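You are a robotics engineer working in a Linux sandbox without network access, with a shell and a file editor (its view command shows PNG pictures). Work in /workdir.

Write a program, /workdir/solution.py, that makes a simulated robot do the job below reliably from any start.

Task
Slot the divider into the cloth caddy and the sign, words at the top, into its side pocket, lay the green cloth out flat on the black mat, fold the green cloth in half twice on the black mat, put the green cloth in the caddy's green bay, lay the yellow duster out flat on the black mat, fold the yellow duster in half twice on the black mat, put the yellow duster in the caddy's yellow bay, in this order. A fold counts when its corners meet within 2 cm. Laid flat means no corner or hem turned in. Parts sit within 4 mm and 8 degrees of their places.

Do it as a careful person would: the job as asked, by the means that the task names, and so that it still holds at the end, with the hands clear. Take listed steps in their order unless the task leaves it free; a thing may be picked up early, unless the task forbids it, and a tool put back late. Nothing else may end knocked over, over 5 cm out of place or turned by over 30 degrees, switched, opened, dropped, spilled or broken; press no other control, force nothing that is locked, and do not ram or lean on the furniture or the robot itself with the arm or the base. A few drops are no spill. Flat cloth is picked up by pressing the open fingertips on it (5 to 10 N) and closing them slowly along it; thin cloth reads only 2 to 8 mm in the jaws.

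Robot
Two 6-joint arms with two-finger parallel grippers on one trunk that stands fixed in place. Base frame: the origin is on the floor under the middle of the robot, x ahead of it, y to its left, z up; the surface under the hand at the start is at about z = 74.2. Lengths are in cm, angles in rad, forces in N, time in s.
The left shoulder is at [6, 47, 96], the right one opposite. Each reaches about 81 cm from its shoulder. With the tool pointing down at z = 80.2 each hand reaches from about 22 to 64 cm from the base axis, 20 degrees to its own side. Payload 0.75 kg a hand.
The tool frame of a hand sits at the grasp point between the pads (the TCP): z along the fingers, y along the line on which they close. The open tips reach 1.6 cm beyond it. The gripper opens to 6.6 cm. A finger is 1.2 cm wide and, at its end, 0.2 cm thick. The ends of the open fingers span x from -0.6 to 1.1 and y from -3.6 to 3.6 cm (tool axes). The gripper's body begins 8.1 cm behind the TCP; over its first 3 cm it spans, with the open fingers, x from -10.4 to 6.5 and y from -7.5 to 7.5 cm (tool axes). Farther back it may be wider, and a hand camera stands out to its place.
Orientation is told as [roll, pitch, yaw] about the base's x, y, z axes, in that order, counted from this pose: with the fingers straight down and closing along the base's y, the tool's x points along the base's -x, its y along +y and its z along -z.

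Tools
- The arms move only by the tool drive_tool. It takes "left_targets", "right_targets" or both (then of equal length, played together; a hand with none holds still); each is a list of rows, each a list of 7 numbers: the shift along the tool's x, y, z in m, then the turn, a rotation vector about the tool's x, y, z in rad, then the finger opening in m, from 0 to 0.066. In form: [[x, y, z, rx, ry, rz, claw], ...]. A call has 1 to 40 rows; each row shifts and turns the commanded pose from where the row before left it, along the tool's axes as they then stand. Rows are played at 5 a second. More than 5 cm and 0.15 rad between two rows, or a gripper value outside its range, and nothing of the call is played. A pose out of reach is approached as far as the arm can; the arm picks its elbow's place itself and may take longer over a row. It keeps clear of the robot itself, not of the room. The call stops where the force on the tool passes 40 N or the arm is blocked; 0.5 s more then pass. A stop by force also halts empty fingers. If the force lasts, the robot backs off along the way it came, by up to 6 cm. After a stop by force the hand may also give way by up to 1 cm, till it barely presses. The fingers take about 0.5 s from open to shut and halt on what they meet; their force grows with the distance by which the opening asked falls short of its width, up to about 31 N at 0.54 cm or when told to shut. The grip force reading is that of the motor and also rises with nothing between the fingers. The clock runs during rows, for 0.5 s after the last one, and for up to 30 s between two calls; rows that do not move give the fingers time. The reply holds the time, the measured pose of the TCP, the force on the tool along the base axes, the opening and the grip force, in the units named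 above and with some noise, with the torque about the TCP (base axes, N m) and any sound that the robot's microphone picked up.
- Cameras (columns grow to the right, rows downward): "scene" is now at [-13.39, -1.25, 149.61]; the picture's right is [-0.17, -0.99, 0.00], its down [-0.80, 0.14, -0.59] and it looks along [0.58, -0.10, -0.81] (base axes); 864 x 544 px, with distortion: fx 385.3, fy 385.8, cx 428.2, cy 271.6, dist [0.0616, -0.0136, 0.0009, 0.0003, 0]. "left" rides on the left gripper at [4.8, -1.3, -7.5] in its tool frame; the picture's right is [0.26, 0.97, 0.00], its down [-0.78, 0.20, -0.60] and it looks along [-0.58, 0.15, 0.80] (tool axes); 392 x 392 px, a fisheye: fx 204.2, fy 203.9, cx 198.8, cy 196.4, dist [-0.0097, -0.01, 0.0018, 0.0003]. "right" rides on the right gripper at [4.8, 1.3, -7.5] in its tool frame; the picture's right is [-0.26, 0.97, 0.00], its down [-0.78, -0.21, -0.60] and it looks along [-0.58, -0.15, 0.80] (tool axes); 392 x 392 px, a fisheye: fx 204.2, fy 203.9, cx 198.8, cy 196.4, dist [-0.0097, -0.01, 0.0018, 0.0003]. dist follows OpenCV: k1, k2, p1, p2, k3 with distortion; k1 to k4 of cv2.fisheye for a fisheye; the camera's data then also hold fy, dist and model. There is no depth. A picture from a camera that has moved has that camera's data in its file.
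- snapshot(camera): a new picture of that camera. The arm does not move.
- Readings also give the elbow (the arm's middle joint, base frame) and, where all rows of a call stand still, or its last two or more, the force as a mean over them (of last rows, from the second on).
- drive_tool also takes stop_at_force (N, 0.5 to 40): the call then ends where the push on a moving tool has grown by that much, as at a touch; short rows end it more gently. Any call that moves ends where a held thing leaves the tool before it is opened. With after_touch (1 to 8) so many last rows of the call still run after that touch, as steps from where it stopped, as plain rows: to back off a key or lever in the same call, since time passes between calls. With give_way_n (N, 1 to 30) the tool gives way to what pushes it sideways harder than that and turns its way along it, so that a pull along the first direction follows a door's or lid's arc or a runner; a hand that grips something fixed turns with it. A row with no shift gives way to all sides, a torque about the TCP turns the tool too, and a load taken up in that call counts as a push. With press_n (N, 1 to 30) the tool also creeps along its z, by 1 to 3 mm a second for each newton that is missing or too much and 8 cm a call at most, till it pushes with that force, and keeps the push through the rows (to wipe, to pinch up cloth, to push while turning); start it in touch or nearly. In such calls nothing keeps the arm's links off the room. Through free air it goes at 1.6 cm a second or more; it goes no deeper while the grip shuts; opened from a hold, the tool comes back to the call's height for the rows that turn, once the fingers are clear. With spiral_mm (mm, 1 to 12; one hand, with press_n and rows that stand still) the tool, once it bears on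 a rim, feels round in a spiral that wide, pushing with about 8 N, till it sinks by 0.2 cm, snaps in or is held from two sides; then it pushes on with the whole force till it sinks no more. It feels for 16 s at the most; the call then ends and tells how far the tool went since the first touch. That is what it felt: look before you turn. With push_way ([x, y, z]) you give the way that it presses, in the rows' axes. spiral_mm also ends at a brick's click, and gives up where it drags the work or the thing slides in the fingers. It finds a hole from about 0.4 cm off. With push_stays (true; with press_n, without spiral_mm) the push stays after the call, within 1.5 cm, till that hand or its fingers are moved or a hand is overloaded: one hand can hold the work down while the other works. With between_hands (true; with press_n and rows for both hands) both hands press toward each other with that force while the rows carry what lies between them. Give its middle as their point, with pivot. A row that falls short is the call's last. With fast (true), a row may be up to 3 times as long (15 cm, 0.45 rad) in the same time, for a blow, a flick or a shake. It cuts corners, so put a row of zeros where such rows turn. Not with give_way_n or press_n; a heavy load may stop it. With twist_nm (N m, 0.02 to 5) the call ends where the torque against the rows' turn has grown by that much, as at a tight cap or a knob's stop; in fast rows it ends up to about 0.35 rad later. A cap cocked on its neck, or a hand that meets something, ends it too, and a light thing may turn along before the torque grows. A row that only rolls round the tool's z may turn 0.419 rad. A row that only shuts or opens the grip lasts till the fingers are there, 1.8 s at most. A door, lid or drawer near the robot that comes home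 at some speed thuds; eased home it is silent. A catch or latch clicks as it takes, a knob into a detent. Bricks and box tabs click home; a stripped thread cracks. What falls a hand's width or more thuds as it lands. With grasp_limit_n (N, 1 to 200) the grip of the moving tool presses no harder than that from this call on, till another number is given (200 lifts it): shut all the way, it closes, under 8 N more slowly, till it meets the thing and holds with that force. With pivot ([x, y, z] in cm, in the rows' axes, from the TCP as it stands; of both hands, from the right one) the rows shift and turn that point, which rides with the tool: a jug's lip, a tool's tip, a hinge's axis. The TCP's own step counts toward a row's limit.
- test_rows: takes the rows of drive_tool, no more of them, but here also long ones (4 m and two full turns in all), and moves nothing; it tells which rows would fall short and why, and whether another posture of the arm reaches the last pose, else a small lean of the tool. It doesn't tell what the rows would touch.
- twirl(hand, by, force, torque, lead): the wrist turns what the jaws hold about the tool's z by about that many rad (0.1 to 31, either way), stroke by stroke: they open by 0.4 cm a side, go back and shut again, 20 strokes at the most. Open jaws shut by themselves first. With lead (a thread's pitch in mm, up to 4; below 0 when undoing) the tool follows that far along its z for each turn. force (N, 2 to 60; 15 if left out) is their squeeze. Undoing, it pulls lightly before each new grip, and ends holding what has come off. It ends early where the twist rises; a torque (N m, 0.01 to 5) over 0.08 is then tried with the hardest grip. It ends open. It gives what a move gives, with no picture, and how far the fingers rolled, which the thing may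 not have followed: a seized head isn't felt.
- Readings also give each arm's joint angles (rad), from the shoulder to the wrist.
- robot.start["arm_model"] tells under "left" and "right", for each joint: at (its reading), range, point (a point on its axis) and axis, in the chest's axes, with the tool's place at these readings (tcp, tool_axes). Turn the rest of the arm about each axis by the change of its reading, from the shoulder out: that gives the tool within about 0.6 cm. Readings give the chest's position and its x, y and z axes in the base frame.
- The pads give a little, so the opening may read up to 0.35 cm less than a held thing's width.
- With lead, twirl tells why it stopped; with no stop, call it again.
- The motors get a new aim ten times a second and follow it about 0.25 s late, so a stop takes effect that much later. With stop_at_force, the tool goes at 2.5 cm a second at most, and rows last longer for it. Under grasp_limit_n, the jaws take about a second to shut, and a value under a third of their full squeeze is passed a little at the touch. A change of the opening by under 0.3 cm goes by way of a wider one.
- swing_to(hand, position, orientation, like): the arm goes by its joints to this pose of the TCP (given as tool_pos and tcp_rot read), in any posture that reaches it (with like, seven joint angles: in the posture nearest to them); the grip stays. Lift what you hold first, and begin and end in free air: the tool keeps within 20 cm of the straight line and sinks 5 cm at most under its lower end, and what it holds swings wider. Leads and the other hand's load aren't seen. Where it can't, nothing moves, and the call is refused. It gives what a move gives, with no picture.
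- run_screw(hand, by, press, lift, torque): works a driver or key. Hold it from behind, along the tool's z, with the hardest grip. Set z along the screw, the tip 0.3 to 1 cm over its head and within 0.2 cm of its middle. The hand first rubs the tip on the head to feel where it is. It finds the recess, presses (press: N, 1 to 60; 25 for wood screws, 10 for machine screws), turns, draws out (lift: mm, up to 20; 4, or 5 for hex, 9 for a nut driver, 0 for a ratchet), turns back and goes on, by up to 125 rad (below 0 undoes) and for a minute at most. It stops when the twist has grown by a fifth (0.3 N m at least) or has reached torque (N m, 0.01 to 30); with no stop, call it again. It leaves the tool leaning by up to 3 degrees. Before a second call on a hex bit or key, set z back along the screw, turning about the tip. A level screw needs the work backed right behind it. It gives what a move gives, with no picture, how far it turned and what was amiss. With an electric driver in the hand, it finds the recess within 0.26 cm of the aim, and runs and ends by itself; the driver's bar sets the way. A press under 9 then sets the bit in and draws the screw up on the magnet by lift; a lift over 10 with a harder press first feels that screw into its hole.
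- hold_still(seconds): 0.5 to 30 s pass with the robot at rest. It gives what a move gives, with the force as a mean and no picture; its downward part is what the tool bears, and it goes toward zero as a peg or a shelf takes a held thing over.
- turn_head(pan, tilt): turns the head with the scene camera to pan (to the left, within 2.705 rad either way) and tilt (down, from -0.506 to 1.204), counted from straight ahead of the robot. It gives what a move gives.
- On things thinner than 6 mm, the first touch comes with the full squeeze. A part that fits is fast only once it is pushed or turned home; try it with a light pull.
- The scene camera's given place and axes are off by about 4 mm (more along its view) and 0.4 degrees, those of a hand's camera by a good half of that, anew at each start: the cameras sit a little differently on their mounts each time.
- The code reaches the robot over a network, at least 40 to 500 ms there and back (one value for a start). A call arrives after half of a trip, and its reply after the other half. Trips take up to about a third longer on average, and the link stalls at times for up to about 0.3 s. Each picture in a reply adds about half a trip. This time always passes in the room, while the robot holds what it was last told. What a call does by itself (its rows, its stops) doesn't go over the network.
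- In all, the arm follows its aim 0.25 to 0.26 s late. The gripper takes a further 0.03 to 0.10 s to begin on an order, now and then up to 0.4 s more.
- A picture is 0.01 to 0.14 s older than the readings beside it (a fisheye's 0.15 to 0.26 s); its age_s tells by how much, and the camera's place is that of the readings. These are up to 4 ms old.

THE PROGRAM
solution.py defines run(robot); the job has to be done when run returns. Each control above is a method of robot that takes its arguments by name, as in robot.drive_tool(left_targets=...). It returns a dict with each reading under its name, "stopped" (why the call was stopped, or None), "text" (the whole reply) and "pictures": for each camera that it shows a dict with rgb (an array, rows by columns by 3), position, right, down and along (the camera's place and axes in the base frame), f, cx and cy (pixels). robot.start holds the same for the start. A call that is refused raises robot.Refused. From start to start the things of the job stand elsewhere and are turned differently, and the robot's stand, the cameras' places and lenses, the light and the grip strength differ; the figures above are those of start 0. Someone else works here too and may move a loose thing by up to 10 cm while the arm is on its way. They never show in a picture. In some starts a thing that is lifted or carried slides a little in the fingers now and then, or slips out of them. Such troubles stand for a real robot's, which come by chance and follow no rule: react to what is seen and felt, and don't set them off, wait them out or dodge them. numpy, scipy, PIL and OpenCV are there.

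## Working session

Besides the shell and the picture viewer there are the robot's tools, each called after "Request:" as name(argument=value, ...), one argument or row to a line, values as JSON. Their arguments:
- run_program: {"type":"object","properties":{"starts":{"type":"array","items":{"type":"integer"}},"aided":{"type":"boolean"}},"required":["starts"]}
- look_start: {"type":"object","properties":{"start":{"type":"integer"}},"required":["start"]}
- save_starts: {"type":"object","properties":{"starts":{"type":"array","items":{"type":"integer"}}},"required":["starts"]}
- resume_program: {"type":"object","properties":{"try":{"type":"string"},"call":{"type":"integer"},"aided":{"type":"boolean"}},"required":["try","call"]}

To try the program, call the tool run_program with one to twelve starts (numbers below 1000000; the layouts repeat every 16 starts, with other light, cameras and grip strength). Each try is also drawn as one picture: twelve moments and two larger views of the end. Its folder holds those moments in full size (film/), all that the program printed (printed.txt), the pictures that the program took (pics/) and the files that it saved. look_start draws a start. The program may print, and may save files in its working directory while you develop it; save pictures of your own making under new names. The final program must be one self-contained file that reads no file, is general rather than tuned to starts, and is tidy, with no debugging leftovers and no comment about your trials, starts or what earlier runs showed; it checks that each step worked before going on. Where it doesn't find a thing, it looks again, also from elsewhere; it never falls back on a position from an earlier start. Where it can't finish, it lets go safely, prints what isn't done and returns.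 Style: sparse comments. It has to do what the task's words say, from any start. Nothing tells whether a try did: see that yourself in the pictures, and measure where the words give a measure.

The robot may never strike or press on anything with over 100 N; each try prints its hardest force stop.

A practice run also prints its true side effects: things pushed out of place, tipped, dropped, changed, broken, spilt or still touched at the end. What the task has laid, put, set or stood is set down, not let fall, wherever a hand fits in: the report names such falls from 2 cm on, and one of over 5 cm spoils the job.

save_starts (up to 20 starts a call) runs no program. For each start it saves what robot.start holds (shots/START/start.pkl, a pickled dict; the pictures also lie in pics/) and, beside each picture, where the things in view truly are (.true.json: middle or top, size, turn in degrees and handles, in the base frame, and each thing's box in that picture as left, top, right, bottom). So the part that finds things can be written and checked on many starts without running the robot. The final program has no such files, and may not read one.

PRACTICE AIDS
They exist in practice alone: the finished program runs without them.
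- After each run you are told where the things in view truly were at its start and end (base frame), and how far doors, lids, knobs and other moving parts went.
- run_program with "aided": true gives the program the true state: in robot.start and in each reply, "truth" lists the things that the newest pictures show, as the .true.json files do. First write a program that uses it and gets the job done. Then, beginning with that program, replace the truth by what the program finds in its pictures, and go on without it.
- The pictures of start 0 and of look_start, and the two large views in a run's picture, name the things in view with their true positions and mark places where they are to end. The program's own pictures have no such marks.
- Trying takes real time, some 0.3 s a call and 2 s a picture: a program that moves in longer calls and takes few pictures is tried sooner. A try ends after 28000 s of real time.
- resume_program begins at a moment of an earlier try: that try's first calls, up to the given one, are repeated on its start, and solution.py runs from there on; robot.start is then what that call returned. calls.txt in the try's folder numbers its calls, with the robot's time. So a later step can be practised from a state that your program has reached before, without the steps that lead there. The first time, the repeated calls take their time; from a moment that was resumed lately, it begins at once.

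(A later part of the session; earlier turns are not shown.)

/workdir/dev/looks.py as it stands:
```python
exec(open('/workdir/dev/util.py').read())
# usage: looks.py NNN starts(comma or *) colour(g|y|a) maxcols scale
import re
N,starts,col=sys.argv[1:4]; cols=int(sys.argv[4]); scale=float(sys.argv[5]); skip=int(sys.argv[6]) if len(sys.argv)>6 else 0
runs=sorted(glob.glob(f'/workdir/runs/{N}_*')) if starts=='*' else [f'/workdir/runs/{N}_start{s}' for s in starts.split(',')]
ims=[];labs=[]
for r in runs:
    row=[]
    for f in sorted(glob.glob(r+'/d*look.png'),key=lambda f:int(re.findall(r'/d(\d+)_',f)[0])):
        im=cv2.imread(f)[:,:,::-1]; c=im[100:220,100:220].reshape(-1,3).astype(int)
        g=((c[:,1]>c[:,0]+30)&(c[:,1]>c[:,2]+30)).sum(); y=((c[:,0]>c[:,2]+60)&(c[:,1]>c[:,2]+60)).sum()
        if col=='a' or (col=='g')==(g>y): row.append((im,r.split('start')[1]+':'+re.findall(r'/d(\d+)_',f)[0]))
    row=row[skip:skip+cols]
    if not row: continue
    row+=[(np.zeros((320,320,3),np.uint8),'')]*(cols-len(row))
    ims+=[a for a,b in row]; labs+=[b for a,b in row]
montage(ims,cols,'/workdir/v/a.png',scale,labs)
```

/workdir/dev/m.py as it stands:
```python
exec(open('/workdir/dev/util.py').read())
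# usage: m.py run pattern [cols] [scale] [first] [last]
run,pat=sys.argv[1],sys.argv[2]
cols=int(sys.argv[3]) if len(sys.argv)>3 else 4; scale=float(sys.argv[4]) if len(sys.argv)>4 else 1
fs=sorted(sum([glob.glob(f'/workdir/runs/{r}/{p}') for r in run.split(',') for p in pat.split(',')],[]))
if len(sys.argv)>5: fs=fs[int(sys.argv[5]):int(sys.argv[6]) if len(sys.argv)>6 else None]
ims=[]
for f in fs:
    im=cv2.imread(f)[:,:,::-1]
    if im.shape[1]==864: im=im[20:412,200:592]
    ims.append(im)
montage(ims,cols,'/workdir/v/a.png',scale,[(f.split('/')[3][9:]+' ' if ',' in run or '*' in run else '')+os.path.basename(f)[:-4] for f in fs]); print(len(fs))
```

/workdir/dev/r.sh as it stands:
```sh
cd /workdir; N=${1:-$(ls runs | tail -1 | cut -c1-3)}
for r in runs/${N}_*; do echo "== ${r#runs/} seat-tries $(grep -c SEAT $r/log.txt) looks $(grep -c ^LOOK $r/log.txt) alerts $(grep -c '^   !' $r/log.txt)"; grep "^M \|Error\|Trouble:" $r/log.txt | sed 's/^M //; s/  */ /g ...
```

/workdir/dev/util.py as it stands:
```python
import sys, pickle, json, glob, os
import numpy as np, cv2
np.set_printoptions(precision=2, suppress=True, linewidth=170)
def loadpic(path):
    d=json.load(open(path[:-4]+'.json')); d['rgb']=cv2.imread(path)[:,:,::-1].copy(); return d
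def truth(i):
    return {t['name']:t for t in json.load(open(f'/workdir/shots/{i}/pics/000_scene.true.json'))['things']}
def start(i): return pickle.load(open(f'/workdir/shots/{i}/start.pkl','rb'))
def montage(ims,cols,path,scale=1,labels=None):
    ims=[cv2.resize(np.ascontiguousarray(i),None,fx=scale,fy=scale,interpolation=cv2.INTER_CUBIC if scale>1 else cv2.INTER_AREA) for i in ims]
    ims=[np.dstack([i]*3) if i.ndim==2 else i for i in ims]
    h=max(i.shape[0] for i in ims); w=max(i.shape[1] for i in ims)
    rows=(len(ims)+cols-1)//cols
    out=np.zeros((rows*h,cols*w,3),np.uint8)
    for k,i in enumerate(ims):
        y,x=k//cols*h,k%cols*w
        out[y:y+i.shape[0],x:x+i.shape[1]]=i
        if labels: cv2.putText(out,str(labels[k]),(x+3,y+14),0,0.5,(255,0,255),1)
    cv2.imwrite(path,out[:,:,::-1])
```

Request:
run_program(
  starts=[62,63,64,65,66,67,68,69,70,71,72,73],
  aided=true,
)

```text
start 62: the program ran to its end; ended at 435 s after 270 calls; force stops 0; side effects: none; picture: runs/036_start62/film.png
truly, at the start (base frame, cm): red divider middle [54.3, -2.1, 76.7], turned -76.0 degrees; white sign middle [47.5, -6.7, 77.7], turned -93.0 degrees; green cloth middle [37.2, 26.4, 76.9], its own corners [[41.3, 34.3, 74.6], [34.1, 28.4, 74.3], [31.5, 18.8, 74.3], [39.6, 36.3, 78.5]], 18% lying open; black mat top [47.7, -6.5, 74.2], turned -90.0 degrees; caddy's green bay top [38.4, -36.0, 74.4], turned -90.0 degrees; yellow duster middle [56.7, 24.0, 75.5], its own corners [[58.2, 31.0, 74.1], [60.7, 19.9, 74.1], [59.5, 19.0, 77.2], [52.8, 35.1, 74.2]], 31% lying open; caddy's yellow bay top [57.6, -36.0, 74.4], turned -90.0 degrees
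truly, at the end (base frame, cm): red divider middle [48.0, -36.1, 76.9], turned -90.0 degrees; white sign middle [48.1, -46.3, 77.9], turned 180.0 degrees; green cloth middle [37.8, -34.0, 76.1], its own corners [[46.7, -29.5, 74.9], [34.9, -25.6, 81.4], [34.5, -25.1, 80.3], [41.5, -28.8, 74.7]], 29% lying open; black mat top [47.7, -6.5, 74.2], turned -90.0 degrees; caddy's green bay top [38.4, -36.0, 74.4], turned -90.0 degrees; yellow duster middle [56.7, 24.0, 75.5], its own corners [[58.2, 31.0, 74.1], [60.7, 19.9, 74.1], [59.4, 18.9, 77.3], [52.8, 35.1, 74.2]], 31% lying open; caddy's yellow bay top [57.6, -36.0, 74.4], turned -90.0 degrees; cloth caddy middle [48.0, -37.0, 76.0], turned -90.0 degrees

start 63: the program ran to its end; ended at 323 s after 186 calls; force stops 0; side effects: wipes yellow is still touched; picture: runs/036_start63/film.png
truly, at the start (base frame, cm): red divider middle [48.2, 9.0, 76.7], turned -80.0 degrees; white sign middle [39.5, -6.8, 77.7], turned -110.0 degrees; green cloth middle [35.1, 38.9, 77.0], its own corners [[40.8, 45.8, 74.4], [32.3, 41.6, 74.3], [28.6, 33.0, 74.3], [39.4, 47.9, 77.1]], 18% lying open; black mat top [47.7, 3.5, 74.2], turned -90.0 degrees; caddy's green bay top [38.4, -26.0, 74.4], turned -90.0 degrees; yellow duster middle [61.2, 33.9, 75.7], its own corners [[62.8, 41.0, 74.1], [65.8, 29.6, 74.1], [62.3, 34.1, 78.4], [55.6, 44.5, 74.1]], 29% lying open; caddy's yellow bay top [57.6, -26.0, 74.4], turned -90.0 degrees; cloth caddy middle [48.0, -27.0, 76.0], turned -90.0 degrees
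truly, at the end (base frame, cm): red divider middle [48.1, -25.9, 76.9], turned -90.0 degrees; white sign middle [48.1, -36.3, 77.9], turned -180.0 degrees; green cloth middle [34.8, 41.6, 76.9], its own corners [[40.7, 47.8, 74.3], [32.0, 44.5, 74.3], [28.0, 35.3, 74.5], [39.5, 50.2, 76.9]], 19% lying open; black mat top [47.7, 3.5, 74.2], turned -90.0 degrees; caddy's green bay top [38.4, -26.0, 74.4], turned -90.0 degrees; yellow duster middle [38.4, 2.0, 74.4], its own corners [[27.5, 15.6, 74.1], [24.7, -11.5, 74.3], [51.8, -11.6, 74.8], [51.1, 15.1, 75.6]], 97% lying open; cloth caddy middle [48.0, -27.0, 76.0], turned -90.0 degrees
CRASH

start 64: the program ran to its end; ended at 496 s after 253 calls; force stops 0; side effects: none; picture: runs/036_start64/film.png
truly, at the start (base frame, cm): red divider middle [49.1, -4.4, 76.7], turned -99.0 degrees; white sign middle [39.9, -11.1, 77.7], turned -113.0 degrees; green cloth middle [36.3, 24.5, 76.8], its own corners [[39.5, 33.0, 74.5], [32.6, 26.1, 74.3], [31.8, 15.7, 74.4], [36.8, 34.6, 78.0]], 19% lying open; black mat top [47.7, -6.5, 74.2], turned -90.0 degrees; caddy's green bay top [38.4, -36.0, 74.4], turned -90.0 degrees; yellow duster middle [56.7, 24.0, 75.5], its own corners [[58.2, 31.0, 74.1], [60.7, 19.9, 74.1], [59.5, 19.0, 77.2], [52.8, 35.1, 74.2]], 31% lying open; caddy's yellow bay top [57.6, -36.0, 74.4], turned -90.0 degrees
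truly, at the end (base frame, cm): red divider middle [48.1, -36.0, 76.9], turned -90.0 degrees; white sign middle [48.1, -46.3, 77.9], turned 180.0 degrees; green cloth middle [35.9, -31.7, 76.7], its own corners [[44.2, -29.3, 75.8], [38.9, -27.3, 77.3], [35.1, -21.8, 75.1], [34.4, -22.2, 76.5]], 28% lying open; black mat top [47.7, -6.5, 74.2], turned -90.0 degrees; caddy's green bay top [38.4, -36.0, 74.4], turned -90.0 degrees; yellow duster middle [56.7, 24.0, 75.5], its own corners [[58.2, 31.0, 74.1], [60.7, 19.9, 74.1], [59.5, 19.0, 77.2], [52.8, 35.1, 74.2]], 31% lying open; caddy's yellow bay top [57.6, -36.0, 74.4], turned -90.0 degrees; cloth caddy middle [48.0, -37.0, 76.0], turned -90.0 degrees

start 65: the program ran to its end; ended at 439 s after 237 calls; force stops 0; side effects: none; picture: runs/036_start65/film.png
truly, at the start (base frame, cm): red divider middle [52.1, -8.3, 76.7], turned -116.0 degrees; white sign middle [42.7, -10.6, 77.7], turned -76.0 degrees; green cloth middle [37.1, 18.4, 77.0], its own corners [[42.8, 25.4, 74.6], [33.9, 20.5, 74.3], [29.9, 11.3, 74.8], [40.1, 28.1, 79.7]], 20% lying open; black mat top [47.7, -6.5, 74.2], turned -90.0 degrees; caddy's green bay top [38.4, -36.0, 74.4], turned -90.0 degrees; yellow duster middle [56.7, 24.0, 75.5], its own corners [[58.2, 31.0, 74.1], [60.7, 19.9, 74.1], [59.5, 19.0, 77.2], [52.8, 35.1, 74.2]], 31% lying open; caddy's yellow bay top [57.6, -36.0, 74.4], turned -90.0 degrees; cloth caddy middle [48.0, -37.0, 76.0], turned -90.0 degrees
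truly, at the end (base frame, cm): red divider middle [48.1, -35.9, 76.9], turned -90.0 degrees; white sign middle [48.1, -46.3, 77.9], turned 179.0 degrees; green cloth middle [36.8, 26.5, 76.6], its own corners [[42.7, 32.8, 74.4], [33.8, 28.4, 74.3], [29.3, 19.5, 74.8], [39.2, 36.5, 76.8]], 21% lying open; black mat top [47.7, -6.5, 74.2], turned -90.0 degrees; caddy's green bay top [38.4, -36.0, 74.4], turned -90.0 degrees; yellow duster middle [42.9, -4.7, 74.4], its own corners [[29.5, -18.5, 75.0], [55.0, -16.6, 74.3], [56.6, 9.0, 74.3], [30.9, 8.5, 74.3]], 93% lying open; cloth caddy middle [48.0, -37.0, 76.0], turned -90.0 degrees
CRASH

start 66: the program ran to its end; ended at 133 s after 66 calls; force stops 0; side effects: none; picture: runs/036_start66/film.png
truly, at the start (base frame, cm): red divider middle [54.6, -0.7, 76.7], turned -90.0 degrees; white sign middle [50.0, 8.1, 77.7], turned -125.0 degrees; green cloth middle [38.3, 35.3, 77.0], its own corners [[44.4, 42.5, 74.8], [35.5, 38.1, 74.3], [31.3, 28.3, 74.3], [43.6, 43.6, 78.7]], 19% lying open; black mat top [47.7, 3.5, 74.2], turned -90.0 degrees; caddy's green bay top [38.4, -26.0, 74.4], turned -90.0 degrees; yellow duster middle [56.7, 34.0, 75.5], its own corners [[58.2, 41.0, 74.1], [60.7, 29.9, 74.1], [59.5, 29.0, 77.2], [52.8, 45.1, 74.2]], 31% lying open; caddy's yellow bay top [57.6, -26.0, 74.4], turned -90.0 degrees; cloth caddy middle [48.0, -27.0, 76.0], turned -90.0 degrees
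truly, at the end (base frame, cm): red divider middle [51.3, -2.8, 74.8], turned -91.0 degrees; white sign middle [46.8, 11.1, 74.8], turned -132.0 degrees; green cloth middle [38.3, 35.3, 77.0], its own corners [[44.4, 42.5, 74.8], [35.5, 38.1, 74.3], [31.3, 28.3, 74.3], [43.6, 43.6, 78.7]], 19% lying open; black mat top [47.7, 3.5, 74.2], turned -90.0 degrees; caddy's green bay top [38.4, -26.0, 74.4], turned -90.0 degrees; yellow duster middle [56.7, 34.0, 75.5], its own corners [[58.2, 41.0, 74.1], [60.7, 29.9, 74.1], [59.5, 29.0, 77.2], [52.8, 45.1, 74.2]], 31% lying open; caddy's yellow bay top [57.6, -26.0, 74.4], turned -90.0 degrees; cloth caddy middle [48.0, -27.0, 76.0], turned -90.0 degrees
CRASH

start 67: the program ran to its end; ended at 417 s after 240 calls; force stops 0; side effects: none; picture: runs/036_start67/film.png
truly, at the start (base frame, cm): red divider middle [53.5, 7.5, 76.7], turned -82.0 degrees; white sign middle [49.8, -9.1, 77.7], turned -130.0 degrees; green cloth middle [37.9, 29.4, 76.9], its own corners [[43.7, 36.2, 74.7], [35.7, 32.0, 74.3], [30.5, 24.0, 74.4], [44.0, 36.7, 76.0]], 19% lying open; black mat top [47.7, 3.5, 74.2], turned -90.0 degrees; caddy's green bay top [38.4, -26.0, 74.4], turned -90.0 degrees; yellow duster middle [56.7, 34.0, 75.5], its own corners [[58.2, 41.0, 74.1], [60.7, 29.9, 74.1], [59.5, 29.0, 77.2], [52.8, 45.1, 74.2]], 31% lying open; caddy's yellow bay top [57.6, -26.0, 74.4], turned -90.0 degrees
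truly, at the end (base frame, cm): red divider middle [48.1, -26.1, 76.9], turned -90.0 degrees; white sign middle [48.1, -36.3, 77.9], turned 180.0 degrees; green cloth middle [37.8, 37.5, 76.6], its own corners [[43.5, 44.6, 74.6], [35.8, 40.3, 74.3], [30.1, 30.6, 74.6], [43.5, 44.8, 75.6]], 21% lying open; black mat top [47.7, 3.5, 74.2], turned -90.0 degrees; caddy's green bay top [38.4, -26.0, 74.4], turned -90.0 degrees; yellow duster middle [42.4, 2.2, 74.4], its own corners [[55.9, -11.0, 75.4], [29.8, -11.2, 74.3], [29.6, 16.0, 74.5], [53.8, 13.5, 76.9]], 94% lying open; cloth caddy middle [48.0, -27.0, 76.0], turned -90.0 degrees
CRASH

start 68: the program ran to its end; ended at 382 s after 233 calls; force stops 0; side effects: none; picture: runs/036_start68/film.png
truly, at the start (base frame, cm): red divider middle [50.3, -5.5, 76.7], turned -102.0 degrees; white sign middle [47.7, -19.6, 77.7], turned -121.0 degrees; green cloth middle [38.2, 26.6, 76.8], its own corners [[44.0, 34.7, 75.1], [35.5, 30.0, 74.3], [30.8, 21.4, 74.3], [45.0, 33.8, 75.9]], 20% lying open; black mat top [47.7, -6.5, 74.2], turned -90.0 degrees; caddy's green bay top [38.4, -36.0, 74.4], turned -90.0 degrees; yellow duster middle [56.7, 24.0, 75.5], its own corners [[58.2, 31.0, 74.1], [60.7, 19.9, 74.1], [59.5, 19.0, 77.2], [52.8, 35.1, 74.2]], 31% lying open; caddy's yellow bay top [57.6, -36.0, 74.4], turned -90.0 degrees; cloth caddy middle [48.0, -37.0, 76.0], turned -90.0 degrees
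truly, at the end (base frame, cm): red divider middle [48.1, -36.1, 76.9], turned -90.0 degrees; white sign middle [48.0, -46.5, 77.9], turned -180.0 degrees; green cloth middle [35.7, -3.6, 75.4], its own corners [[31.9, 5.1, 75.0], [32.2, 4.7, 74.6], [25.9, -0.8, 74.3], [25.6, -1.3, 74.7]], 32% lying open; black mat top [47.7, -6.5, 74.2], turned -90.0 degrees; caddy's green bay top [38.4, -36.1, 74.4], turned -90.0 degrees; yellow duster middle [56.7, 24.0, 75.5], its own corners [[58.2, 31.0, 74.1], [60.7, 19.9, 74.1], [59.5, 19.0, 77.2], [52.8, 35.1, 74.2]], 31% lying open; caddy's yellow bay top [57.6, -36.1, 74.4], turned -90.0 degrees; cloth caddy middle [48.0, -37.1, 76.0], turned -90.0 degrees

start 69: the program ran to its end; ended at 313 s after 171 calls; force stops 0; side effects: wipes yellow is still touched; picture: runs/036_start69/film.png
truly, at the start (base frame, cm): red divider middle [43.9, -0.2, 76.7], turned -58.0 degrees; white sign middle [56.0, -16.7, 77.7], turned -87.0 degrees; green cloth middle [33.7, 26.4, 76.7], its own corners [[39.6, 34.0, 74.8], [31.0, 29.6, 74.3], [26.1, 21.7, 74.3], [40.2, 34.3, 76.1]], 20% lying open; black mat top [47.7, -6.5, 74.2], turned -90.0 degrees; caddy's green bay top [38.4, -36.0, 74.4], turned -90.0 degrees; yellow duster middle [59.9, 22.6, 75.5], its own corners [[60.9, 30.7, 74.1], [64.0, 18.6, 74.1], [60.6, 22.3, 78.0], [54.4, 32.9, 74.2]], 29% lying open; caddy's yellow bay top [57.6, -36.0, 74.4], turned -90.0 degrees
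truly, at the end (base frame, cm): red divider middle [48.0, -36.0, 76.9], turned -90.0 degrees; white sign middle [48.0, -46.3, 77.9], turned -180.0 degrees; green cloth middle [33.2, 30.3, 76.4], its own corners [[37.4, 38.5, 74.4], [29.7, 33.0, 74.3], [26.3, 24.8, 74.3], [38.2, 39.2, 74.9]], 21% lying open; black mat top [47.7, -6.5, 74.2], turned -90.0 degrees; caddy's green bay top [38.4, -36.0, 74.4], turned -90.0 degrees; yellow duster middle [38.8, -3.7, 74.4], its own corners [[52.6, 9.8, 74.3], [27.3, 9.5, 74.1], [27.2, -17.2, 74.1], [52.0, -17.4, 74.8]], 96% lying open; caddy's yellow bay top [57.6, -36.0, 74.4], turned -90.0 degrees; cloth caddy middle [48.0, -37.0, 76.0], turned -90.0 degrees
CRASH

start 70: the program ran to its end; ended at 494 s after 247 calls; force stops 0; side effects: none; picture: runs/036_start70/film.png
truly, at the start (base frame, cm): red divider middle [54.7, -0.6, 76.7], turned -116.0 degrees; white sign middle [42.1, -18.2, 77.7], turned -108.0 degrees; green cloth middle [37.4, 25.9, 76.9], its own corners [[43.6, 32.6, 74.4], [35.0, 28.3, 74.3], [30.1, 21.3, 74.7], [41.3, 35.4, 78.7]], 20% lying open; black mat top [47.7, -6.5, 74.2], turned -90.0 degrees; caddy's green bay top [38.4, -36.0, 74.4], turned -90.0 degrees; yellow duster middle [56.7, 24.0, 75.5], its own corners [[58.2, 31.0, 74.1], [60.7, 19.9, 74.1], [59.5, 19.0, 77.2], [52.8, 35.1, 74.2]], 31% lying open; caddy's yellow bay top [57.6, -36.0, 74.4], turned -90.0 degrees
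truly, at the end (base frame, cm): red divider middle [48.0, -36.1, 76.9], turned -90.0 degrees; white sign middle [48.0, -46.4, 77.9], turned -180.0 degrees; green cloth middle [36.3, -1.9, 75.6], its own corners [[43.4, -1.6, 75.0], [32.0, 9.8, 76.3], [41.9, -14.5, 77.5], [40.9, 4.7, 75.1]], 35% lying open; black mat top [47.7, -6.5, 74.2], turned -90.0 degrees; caddy's green bay top [38.3, -36.0, 74.4], turned -90.0 degrees; yellow duster middle [56.7, 24.0, 75.5], its own corners [[58.2, 31.0, 74.1], [60.7, 19.9, 74.1], [59.5, 19.0, 77.2], [52.8, 35.1, 74.2]], 31% lying open; caddy's yellow bay top [57.5, -36.0, 74.4], turned -90.0 degrees; cloth caddy middle [47.9, -37.0, 76.0], turned -90.0 degrees
CRASH

start 71: the program ran to its end; ended at 390 s after 231 calls; force stops 0; side effects: wipes yellow is still touched; picture: runs/036_start71/film.png
truly, at the start (base frame, cm): red divider middle [51.0, -12.0, 76.7], turned -112.0 degrees; white sign middle [42.6, -7.8, 77.7], turned -126.0 degrees; green cloth middle [38.4, 17.8, 77.0], its own corners [[44.5, 24.8, 74.5], [35.7, 19.9, 74.3], [31.2, 13.0, 74.5], [42.3, 27.3, 79.6]], 20% lying open; black mat top [47.7, -6.5, 74.2], turned -90.0 degrees; caddy's green bay top [38.4, -36.0, 74.4], turned -90.0 degrees; yellow duster middle [56.7, 24.0, 75.5], its own corners [[58.2, 31.0, 74.1], [60.7, 19.9, 74.1], [59.5, 19.0, 77.2], [52.8, 35.1, 74.2]], 31% lying open; caddy's yellow bay top [57.6, -36.0, 74.4], turned -90.0 degrees; cloth caddy middle [48.0, -37.0, 76.0], turned -90.0 degrees
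truly, at the end (base frame, cm): red divider middle [48.1, -36.1, 76.9], turned -90.0 degrees; white sign middle [48.1, -46.3, 77.9], turned -180.0 degrees; green cloth middle [36.8, 25.7, 75.9], its own corners [[45.6, 31.1, 74.7], [36.0, 27.9, 74.3], [26.6, 15.5, 75.1], [39.9, 35.9, 75.3]], 32% lying open; black mat top [47.7, -6.5, 74.2], turned -90.0 degrees; caddy's green bay top [38.4, -36.0, 74.4], turned -90.0 degrees; yellow duster middle [42.0, -4.1, 74.4], its own corners [[29.9, 10.7, 74.6], [27.6, -16.7, 75.5], [54.5, -18.2, 74.3], [54.3, 6.6, 74.2]], 96% lying open; caddy's yellow bay top [57.6, -36.0, 74.4], turned -90.0 degrees; cloth caddy middle [48.0, -37.0, 76.0], turned -90.0 degrees
CRASH

start 72: the program ran to its end; ended at 440 s after 246 calls; force stops 0; side effects: none; picture: runs/036_start72/film.png
truly, at the start (base frame, cm): red divider middle [52.8, -5.1, 76.7], turned -94.0 degrees; white sign middle [48.5, 0.2, 77.7], turned -69.0 degrees; green cloth middle [34.3, 30.0, 76.9], its own corners [[40.6, 36.7, 74.5], [31.8, 32.2, 74.3], [26.2, 25.2, 74.9], [38.2, 39.3, 77.9]], 20% lying open; black mat top [47.7, -1.5, 74.2], turned -90.0 degrees; caddy's green bay top [38.4, -31.0, 74.4], turned -90.0 degrees; yellow duster middle [63.1, 30.5, 75.7], its own corners [[66.1, 37.8, 74.1], [66.4, 25.7, 74.1], [62.4, 30.7, 77.0], [60.3, 42.1, 74.3]], 31% lying open; caddy's yellow bay top [57.6, -31.0, 74.4], turned -90.0 degrees; cloth caddy middle [48.0, -32.0, 76.0], turned -90.0 degrees
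truly, at the end (base frame, cm): red divider middle [48.1, -30.6, 76.9], turned -90.0 degrees; white sign middle [48.1, -41.0, 77.9], turned -180.0 degrees; green cloth middle [41.9, 0.4, 74.5], its own corners [[28.5, -13.9, 75.0], [55.8, -12.7, 74.5], [55.6, 14.1, 74.5], [28.0, 13.5, 74.5]], 99% lying open; black mat top [47.7, -1.5, 74.2], turned -90.0 degrees; caddy's green bay top [38.5, -30.7, 74.4], turned -90.0 degrees; yellow duster middle [63.1, 30.5, 75.7], its own corners [[66.1, 37.8, 74.1], [66.4, 25.7, 74.1], [62.4, 30.7, 77.0], [60.3, 42.1, 74.3]], 31% lying open; caddy's yellow bay top [57.7, -30.7, 74.4], turned -90.0 degrees; cloth caddy middle [48.1, -31.8, 76.0], turned -90.0 degrees
CRASH

start 73: the program ran to its end; ended at 478 s after 285 calls; force stops 0; side effects: wipes yellow is still touched; picture: runs/036_start73/film.png
truly, at the start (base frame, cm): red divider middle [57.9, -12.5, 76.7], turned -65.0 degrees; white sign middle [49.6, -6.8, 77.7], turned -86.0 degrees; green cloth middle [34.9, 25.7, 76.9], its own corners [[38.7, 34.0, 74.7], [31.5, 27.7, 74.3], [29.7, 17.9, 74.3], [35.9, 35.7, 77.7]], 19% lying open; black mat top [47.7, -6.5, 74.2], turned -90.0 degrees; caddy's green bay top [38.4, -36.0, 74.4], turned -90.0 degrees; yellow duster middle [56.7, 24.0, 75.5], its own corners [[58.2, 31.0, 74.1], [60.7, 19.9, 74.1], [59.5, 19.0, 77.2], [52.8, 35.1, 74.2]], 31% lying open; caddy's yellow bay top [57.6, -36.0, 74.4], turned -90.0 degrees
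truly, at the end (base frame, cm): red divider middle [48.1, -35.9, 76.9], turned -90.0 degrees; white sign middle [48.1, -46.2, 77.9], turned -180.0 degrees; green cloth middle [32.7, 34.9, 76.2], its own corners [[34.2, 42.2, 74.3], [27.7, 35.5, 74.3], [29.0, 27.7, 76.7], [30.6, 45.0, 76.8]], 20% lying open; black mat top [47.7, -6.5, 74.2], turned -90.0 degrees; caddy's green bay top [38.4, -36.0, 74.4], turned -90.0 degrees; yellow duster middle [39.9, 14.9, 74.7], its own corners [[52.6, -0.9, 75.4], [30.3, 11.9, 74.5], [36.0, 30.8, 76.9], [29.8, 10.2, 74.3]], 49% lying open; caddy's yellow bay top [57.6, -36.0, 74.4], turned -90.0 degrees; cloth caddy middle [48.0, -37.0, 76.0], turned -90.0 degrees
CRASH
```

```bash
cd /workdir; bash dev/r.sh 036
```

```text
== 036_start62 seat-tries 2 looks 11 alerts 0
g flat0 124 t190 open 1.00 sides [27. 26.6 27.7 27.6] z [0.4 0.3 0.3 0.3] box [28.2 28.8] at [-3.9 1.]
 doubtful []
g flat0 158 t249 open 0.98 sides [26.5 27. 27.9 27.3] z [0.6 0.3 0.3 0.3] box [28.2 28.2] at [-4.9 1.6]
 doubtful []
g flat0 194 t309 open 0.99 sides [27.5 27.6 26.9 27.3] z [0.5 0.3 0.3 0.3] box [28.2 28.6] at [-1.6 1.9]
 doubtful []
g flat 212 t339 open 1.00 sides [27.5 27.4 26.8 27.4] z [0.5 0.3 0.3 0.3] box [28.4 28.7] at [-4.4 2.2]
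g f1 229 t367 WORST 1.2 [-0.4 -0.8 0.4] [1. -0.5 0.5] box [14.9 28.5] at [-16.5 -1.6]
 nip2 14 3 [0.56, 0.87] left [0.59, 0.07] None
g f2 247 t399 XY 14.7 3d 14.7 [8.1 12.3 0.4] [-0.3 0.3 0.8] [6.7 12.2 0.9] box [19.2 19.5] at [-20.3 5.5]
g stow 269 t434 XY 13.0 3d 14.0 [5.2 -0.7 0.2] [-7. 3.7 5.6] [-6.6 3.2 6.7] box None at [0.9 8.9]
== 036_start63 seat-tries 2 looks 9 alerts 0
 mishap 108 the cloth is not where it was seen
 mishap 135 the cloth slipped
y flat0 160 t270 open 0.97 sides [25.6 26.6 26.7 26.7] z [0.2 0.1 0.6 1.3] box [27.8 27.9] at [-4.9 -1.6]
 doubtful []
 mishap 185 the cloth slipped
<run_path>.Trouble: it could not be laid out flat
== 036_start64 seat-tries 2 looks 10 alerts 0
g flat0 138 t271 open 0.99 sides [27.1 27. 27.5 27.8] z [0.3 0.3 0.7 1.2] box [28.2 28.5] at [-4.7 1.8]
 doubtful []
g flat0 174 t341 open 0.99 sides [26.9 27.7 27.1 27.3] z [0.3 0.3 0.8 0.9] box [28.2 28.2] at [-1.1 2.7]
 doubtful []
g flat 191 t375 open 0.99 sides [27.2 27.7 27.3 26.6] z [0.3 0.3 1.1 0.7] box [28.4 28.5] at [-3.7 3.1]
g f1 210 t410 WORST 0.8 [-0.5 -0.4 0.5] [-0.3 -0.1 0.5] box [15.2 28.3] at [-15.8 -1.4]
 nip2 24 6 [0.65, 0.73] left [0.59, 0.07] None
g f2 230 t453 XY 8.3 3d 8.3 [5.9 5.4 0.2] [-0.1 -0.3 0.5] [5.2 3.8 0.6] box [16.6 18.1] at [-19. 10.4]
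g stow 252 t494 XY 12.1 3d 12.1 [9.1 -7.5 0.7] [-0.7 -0.4 1.4] [3.8 -5.5 2.2] box None at [-0.1 10.9]
== 036_start65 seat-tries 3 looks 9 alerts 0
y flat0 134 t239 open 0.96 sides [27. 25.8 25.5 26.3] z [0.9 0.1 0.1 0.1] box [27.3 28.1] at [-4.9 1.3]
 doubtful []
y flat0 169 t306 open 0.97 sides [27. 25.7 25.6 26.7] z [1. 0.1 0.1 0.1] box [27.7 27.7] at [-5. 2.2]
 doubtful []
y flat0 204 t375 open 0.96 sides [27.3 26.2 25.7 26.1] z [0.8 0.1 0.1 0.1] box [27.6 27.9] at [-4.4 3.4]
 doubtful []
<run_path>.Trouble: it could not be laid out flat
== 036_start66 seat-tries 0 looks 0 alerts 1
<run_path>.Trouble: the divider is not in its place
== 036_start67 seat-tries 4 looks 9 alerts 1
 mishap 135 the cloth slipped
y flat0 188 t326 open 0.95 sides [25.8 25.3 26.8 24.4] z [1.4 0.4 0.4 2.5] box [27.7 27.8] at [-5.9 -2.2]
 doubtful []
<run_path>.Trouble: it could not be laid out flat
== 036_start68 seat-tries 2 looks 9 alerts 0
g flat0 128 t203 open 1.00 sides [27.7 27.2 27.5 27.9] z [0.4 0.4 0.7 0.6] box [28.4 28.4] at [-4.5 1.5]
 doubtful []
g flat0 166 t268 open 1.00 sides [27.4 27.7 27.5 27.1] z [0.3 0.4 0.8 1.1] box [28.3 28.9] at [-3. 1.1]
 doubtful []
g flat 184 t298 open 1.00 sides [27.4 27.5 27.4 26.5] z [0.3 0.4 0.8 0.9] box [28.3 28.8] at [-5.2 1.3]
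g f1 200 t326 WORST 0.8 [-0.3 -0.3 0.7] [-0.2 -0.1 0.6] box [15.2 28.1] at [-16. -1.6]
 nip2 14 3 [0.85, 0.85] left [0.59, 0.07] None
g f2 220 t362 XY 8.9 3d 8.9 [6.3 5.4 0.2] [-0.3 -0.6 0.3] [5.7 6. 0.5] box [16.3 19.9] at [-18.5 8.3]
MISHAP 231 the cloth slipped
== 036_start69 seat-tries 2 looks 9 alerts 1
 mishap 126 the cloth slipped
y flat0 133 t243 open 0.97 sides [27.4 25.3 26.8 27.] z [0.1 0.1 0.1 0.6] box [27.5 27.9] at [-3.3 2.4]
 doubtful [array([58. , 6.01]), array([58. , -15.82])]
 mishap 156 the cloth slipped
 mishap 170 the cloth slipped
<run_path>.Trouble: it could not be laid out flat
== 036_start70 seat-tries 4 looks 9 alerts 3
 mishap 171 the cloth slipped
g flat0 209 t417 open 1.00 sides [26.4 26.9 27.5 27.9] z [0.9 0.3 0.4 0.3] box [28. 28.2] at [-3.2 1.9]
 doubtful []
 mishap 240 the cloth slipped
<run_path>.Trouble: it could not be laid out flat
== 036_start71 seat-tries 3 looks 9 alerts 0
 mishap 108 the cloth slipped
 mishap 118 the cloth slipped
y flat0 168 t280 open 0.98 sides [27.4 26.8 26.8 27.2] z [0.7 1.1 0.1 0.4] box [27.8 28.] at [-3.4 1.4]
 doubtful []
y flat0 204 t344 open 1.00 sides [27.4 27.2 27.1 27.2] z [0.4 1.3 0.1 0.4] box [27.9 28.2] at [-5.3 1.5]
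 doubtful []
 mishap 230 the cloth slipped
<run_path>.Trouble: it could not be laid out flat
== 036_start72 seat-tries 6 looks 9 alerts 4
 mishap 142 the cloth slipped
g flat0 181 t310 open 1.00 sides [27. 26.7 27.9 27.9] z [0.5 0.3 0.3 0.5] box [28.1 28.2] at [-4. 0.8]
 doubtful []
 mishap 206 the cloth slipped
g flat0 231 t413 open 1.00 sides [27.3 27.5 27.6 27.5] z [0.9 0.3 0.3 0.3] box [28.2 28.7] at [-3.6 1.5]
 doubtful []
<run_path>.Trouble: it could not be laid out flat
== 036_start73 seat-tries 7 looks 9 alerts 3
 mishap 199 the cloth slipped
<run_path>.Trouble: it could not be laid out flat
```

```bash
cd /workdir; python dev/looks.py 036 '*' a 12 0.5
```

```text
(no output)
```

View /workdir/v/a.png

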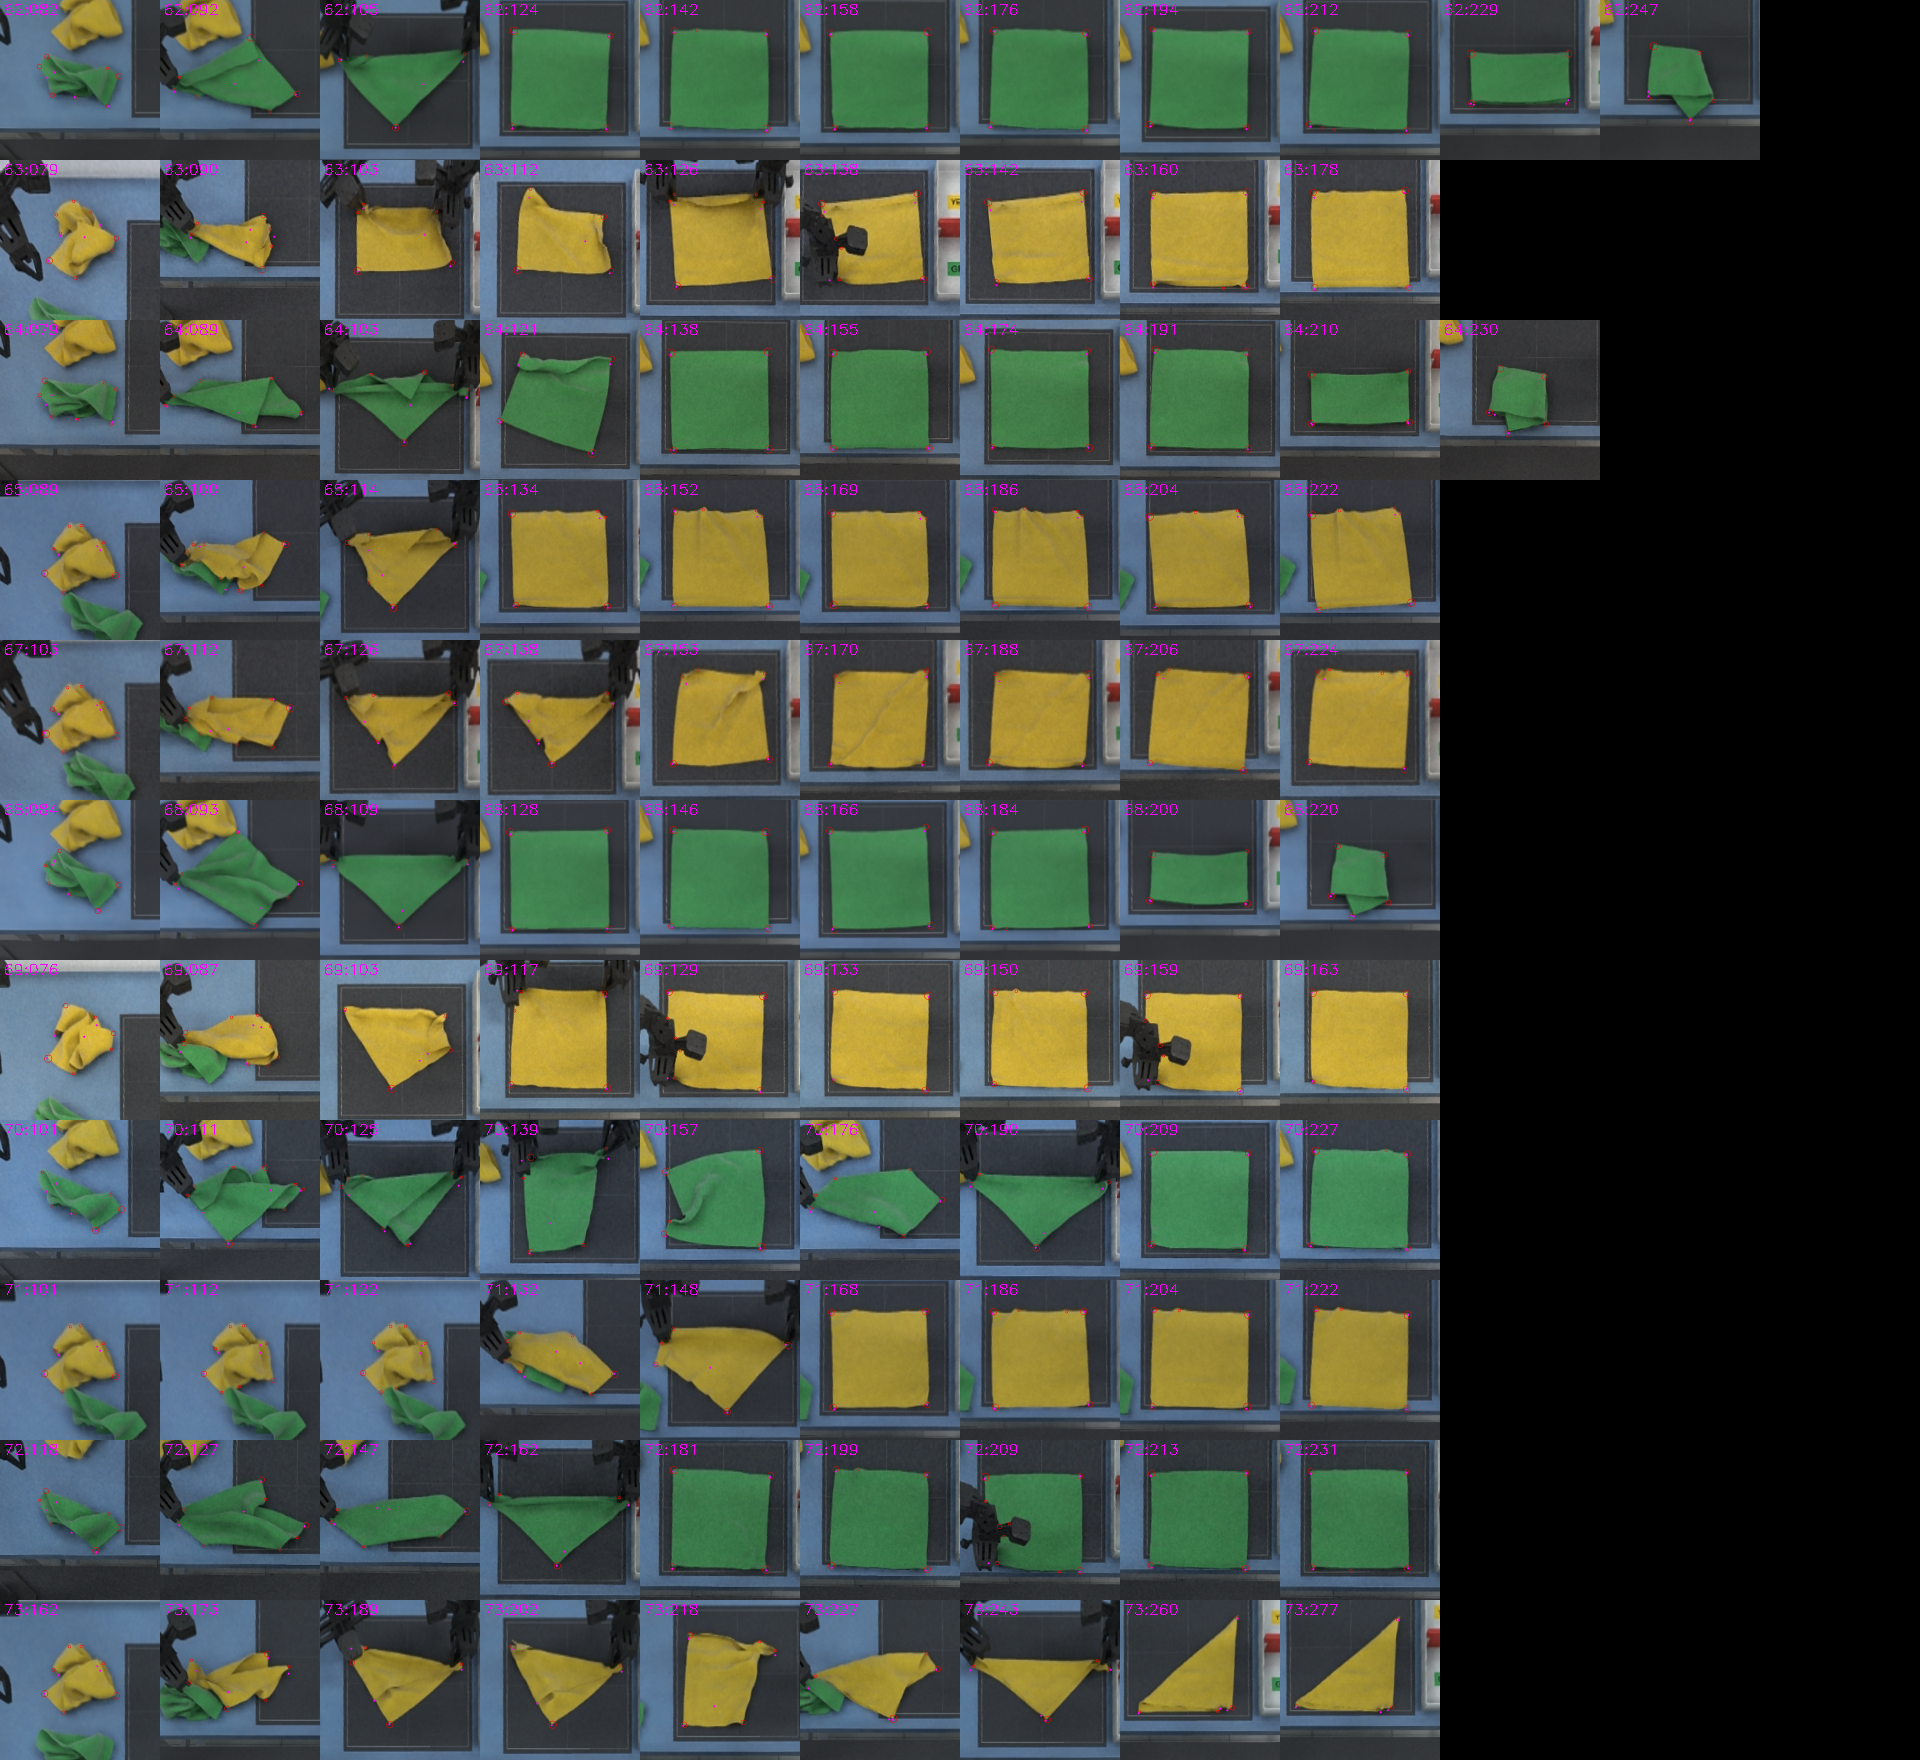

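```bash
cd /workdir; python dev/m.py 036_start62,036_start64,036_start68 'd*nip2.png,d*hang2.png,d*laid2.png,d*peekf2.png' 4 1.3; grep -v "^     \[" runs/036_start68/log.txt | awk '/^M g f1/{c++} c>=1' | cut -c1-200; grep "nip2\|hang2\|laid2\|\"f1" runs/036_start68/rec.jsonl | cut -c1-330
```

```text
12
M g f1 200 t326 WORST 0.8 [-0.3 -0.3  0.7] [-0.2 -0.1  0.6] box [15.2 28.1] at [-16.   -1.6]
   locate left [0.06 0.42] [-0.25  0.01] 72 0.09 1414
   locate right [-0.48 -0.54] [0.01 0.03] 69 0.07 1147
M   nip2 14 3 [0.85, 0.85] left [0.59, 0.07] None
   pinched left 0.85 at [33.79 -7.89] [ 0.76 -1.03  0.61] 342.7
   pinched right 0.85 at [43.67 -7.91] [0.55 0.7  0.4 ] 342.7
   bar 0.35 -4
LOOK 220 t 362.8 wall 458 held [] area 0.32 (0.32, [[32.0, 5.1, 74.8], [32.6, 4.5, 74.5], [26.3, -0.9, 74.3], [26.0, -1.5, 74.6]])
M g f2 220 t362 XY 8.9 3d 8.9 [6.3 5.4 0.2] [-0.3 -0.6  0.3] [5.7 6.  0.5] box [16.3 19.9] at [-18.5   8.3]
   locate right [-1.08  0.36] [0. 0.] 0 0.07 793
   pinched right 0.0 at [46.15 -3.5 ] [-0.49  0.04 -0.18] 377.1
M MISHAP 231 the cloth slipped
{"tag": "f1", "n": 200, "t": 326.8, "colour": "g", "c": [[31.04, -21.37, 75.1], [31.94, 6.03, 75.2], [32.24, 6.33, 74.5], [31.24, -21.27, 74.5]], "tips": [[36.63, 35.81, 94.69], [36.47, -35.76, 94.14]], "w": [4.5, 4.47], "box": [15.2, 28.1], "spine": [1.0, 0.0]}
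{"tag": "nip2", "n": 213, "t": 343.7, "colour": "g", "c": [[32.64, -20.67, 75.1], [30.74, 2.83, 75.2], [30.94, 3.93, 74.5], [32.74, -20.57, 74.5]], "tips": [[34.65, -8.3, 76.13], [43.63, -7.55, 76.09]], "w": [0.75, 0.8]}
{"tag": "hang2", "n": 215, "t": 349.8, "colour": "g", "c": [[18.94, 4.63, 77.9], [21.94, 4.13, 77.3], [20.14, 3.03, 75.3], [19.84, 2.43, 75.4]], "tips": [[21.49, 0.59, 89.21], [20.19, -8.62, 88.79]], "w": [0.42, 0.75]}
{"tag": "laid2", "n": 217, "t": 354.5, "colour": "g", "c": [[32.64, 5.43, 74.8], [33.24, 4.93, 74.5], [26.94, -0.47, 74.5], [26.64, -1.17, 74.8]], "tips": [[44.03, 0.45, 75.49], [42.51, -8.06, 75.74]], "w": [0.42, 0.75]}
```

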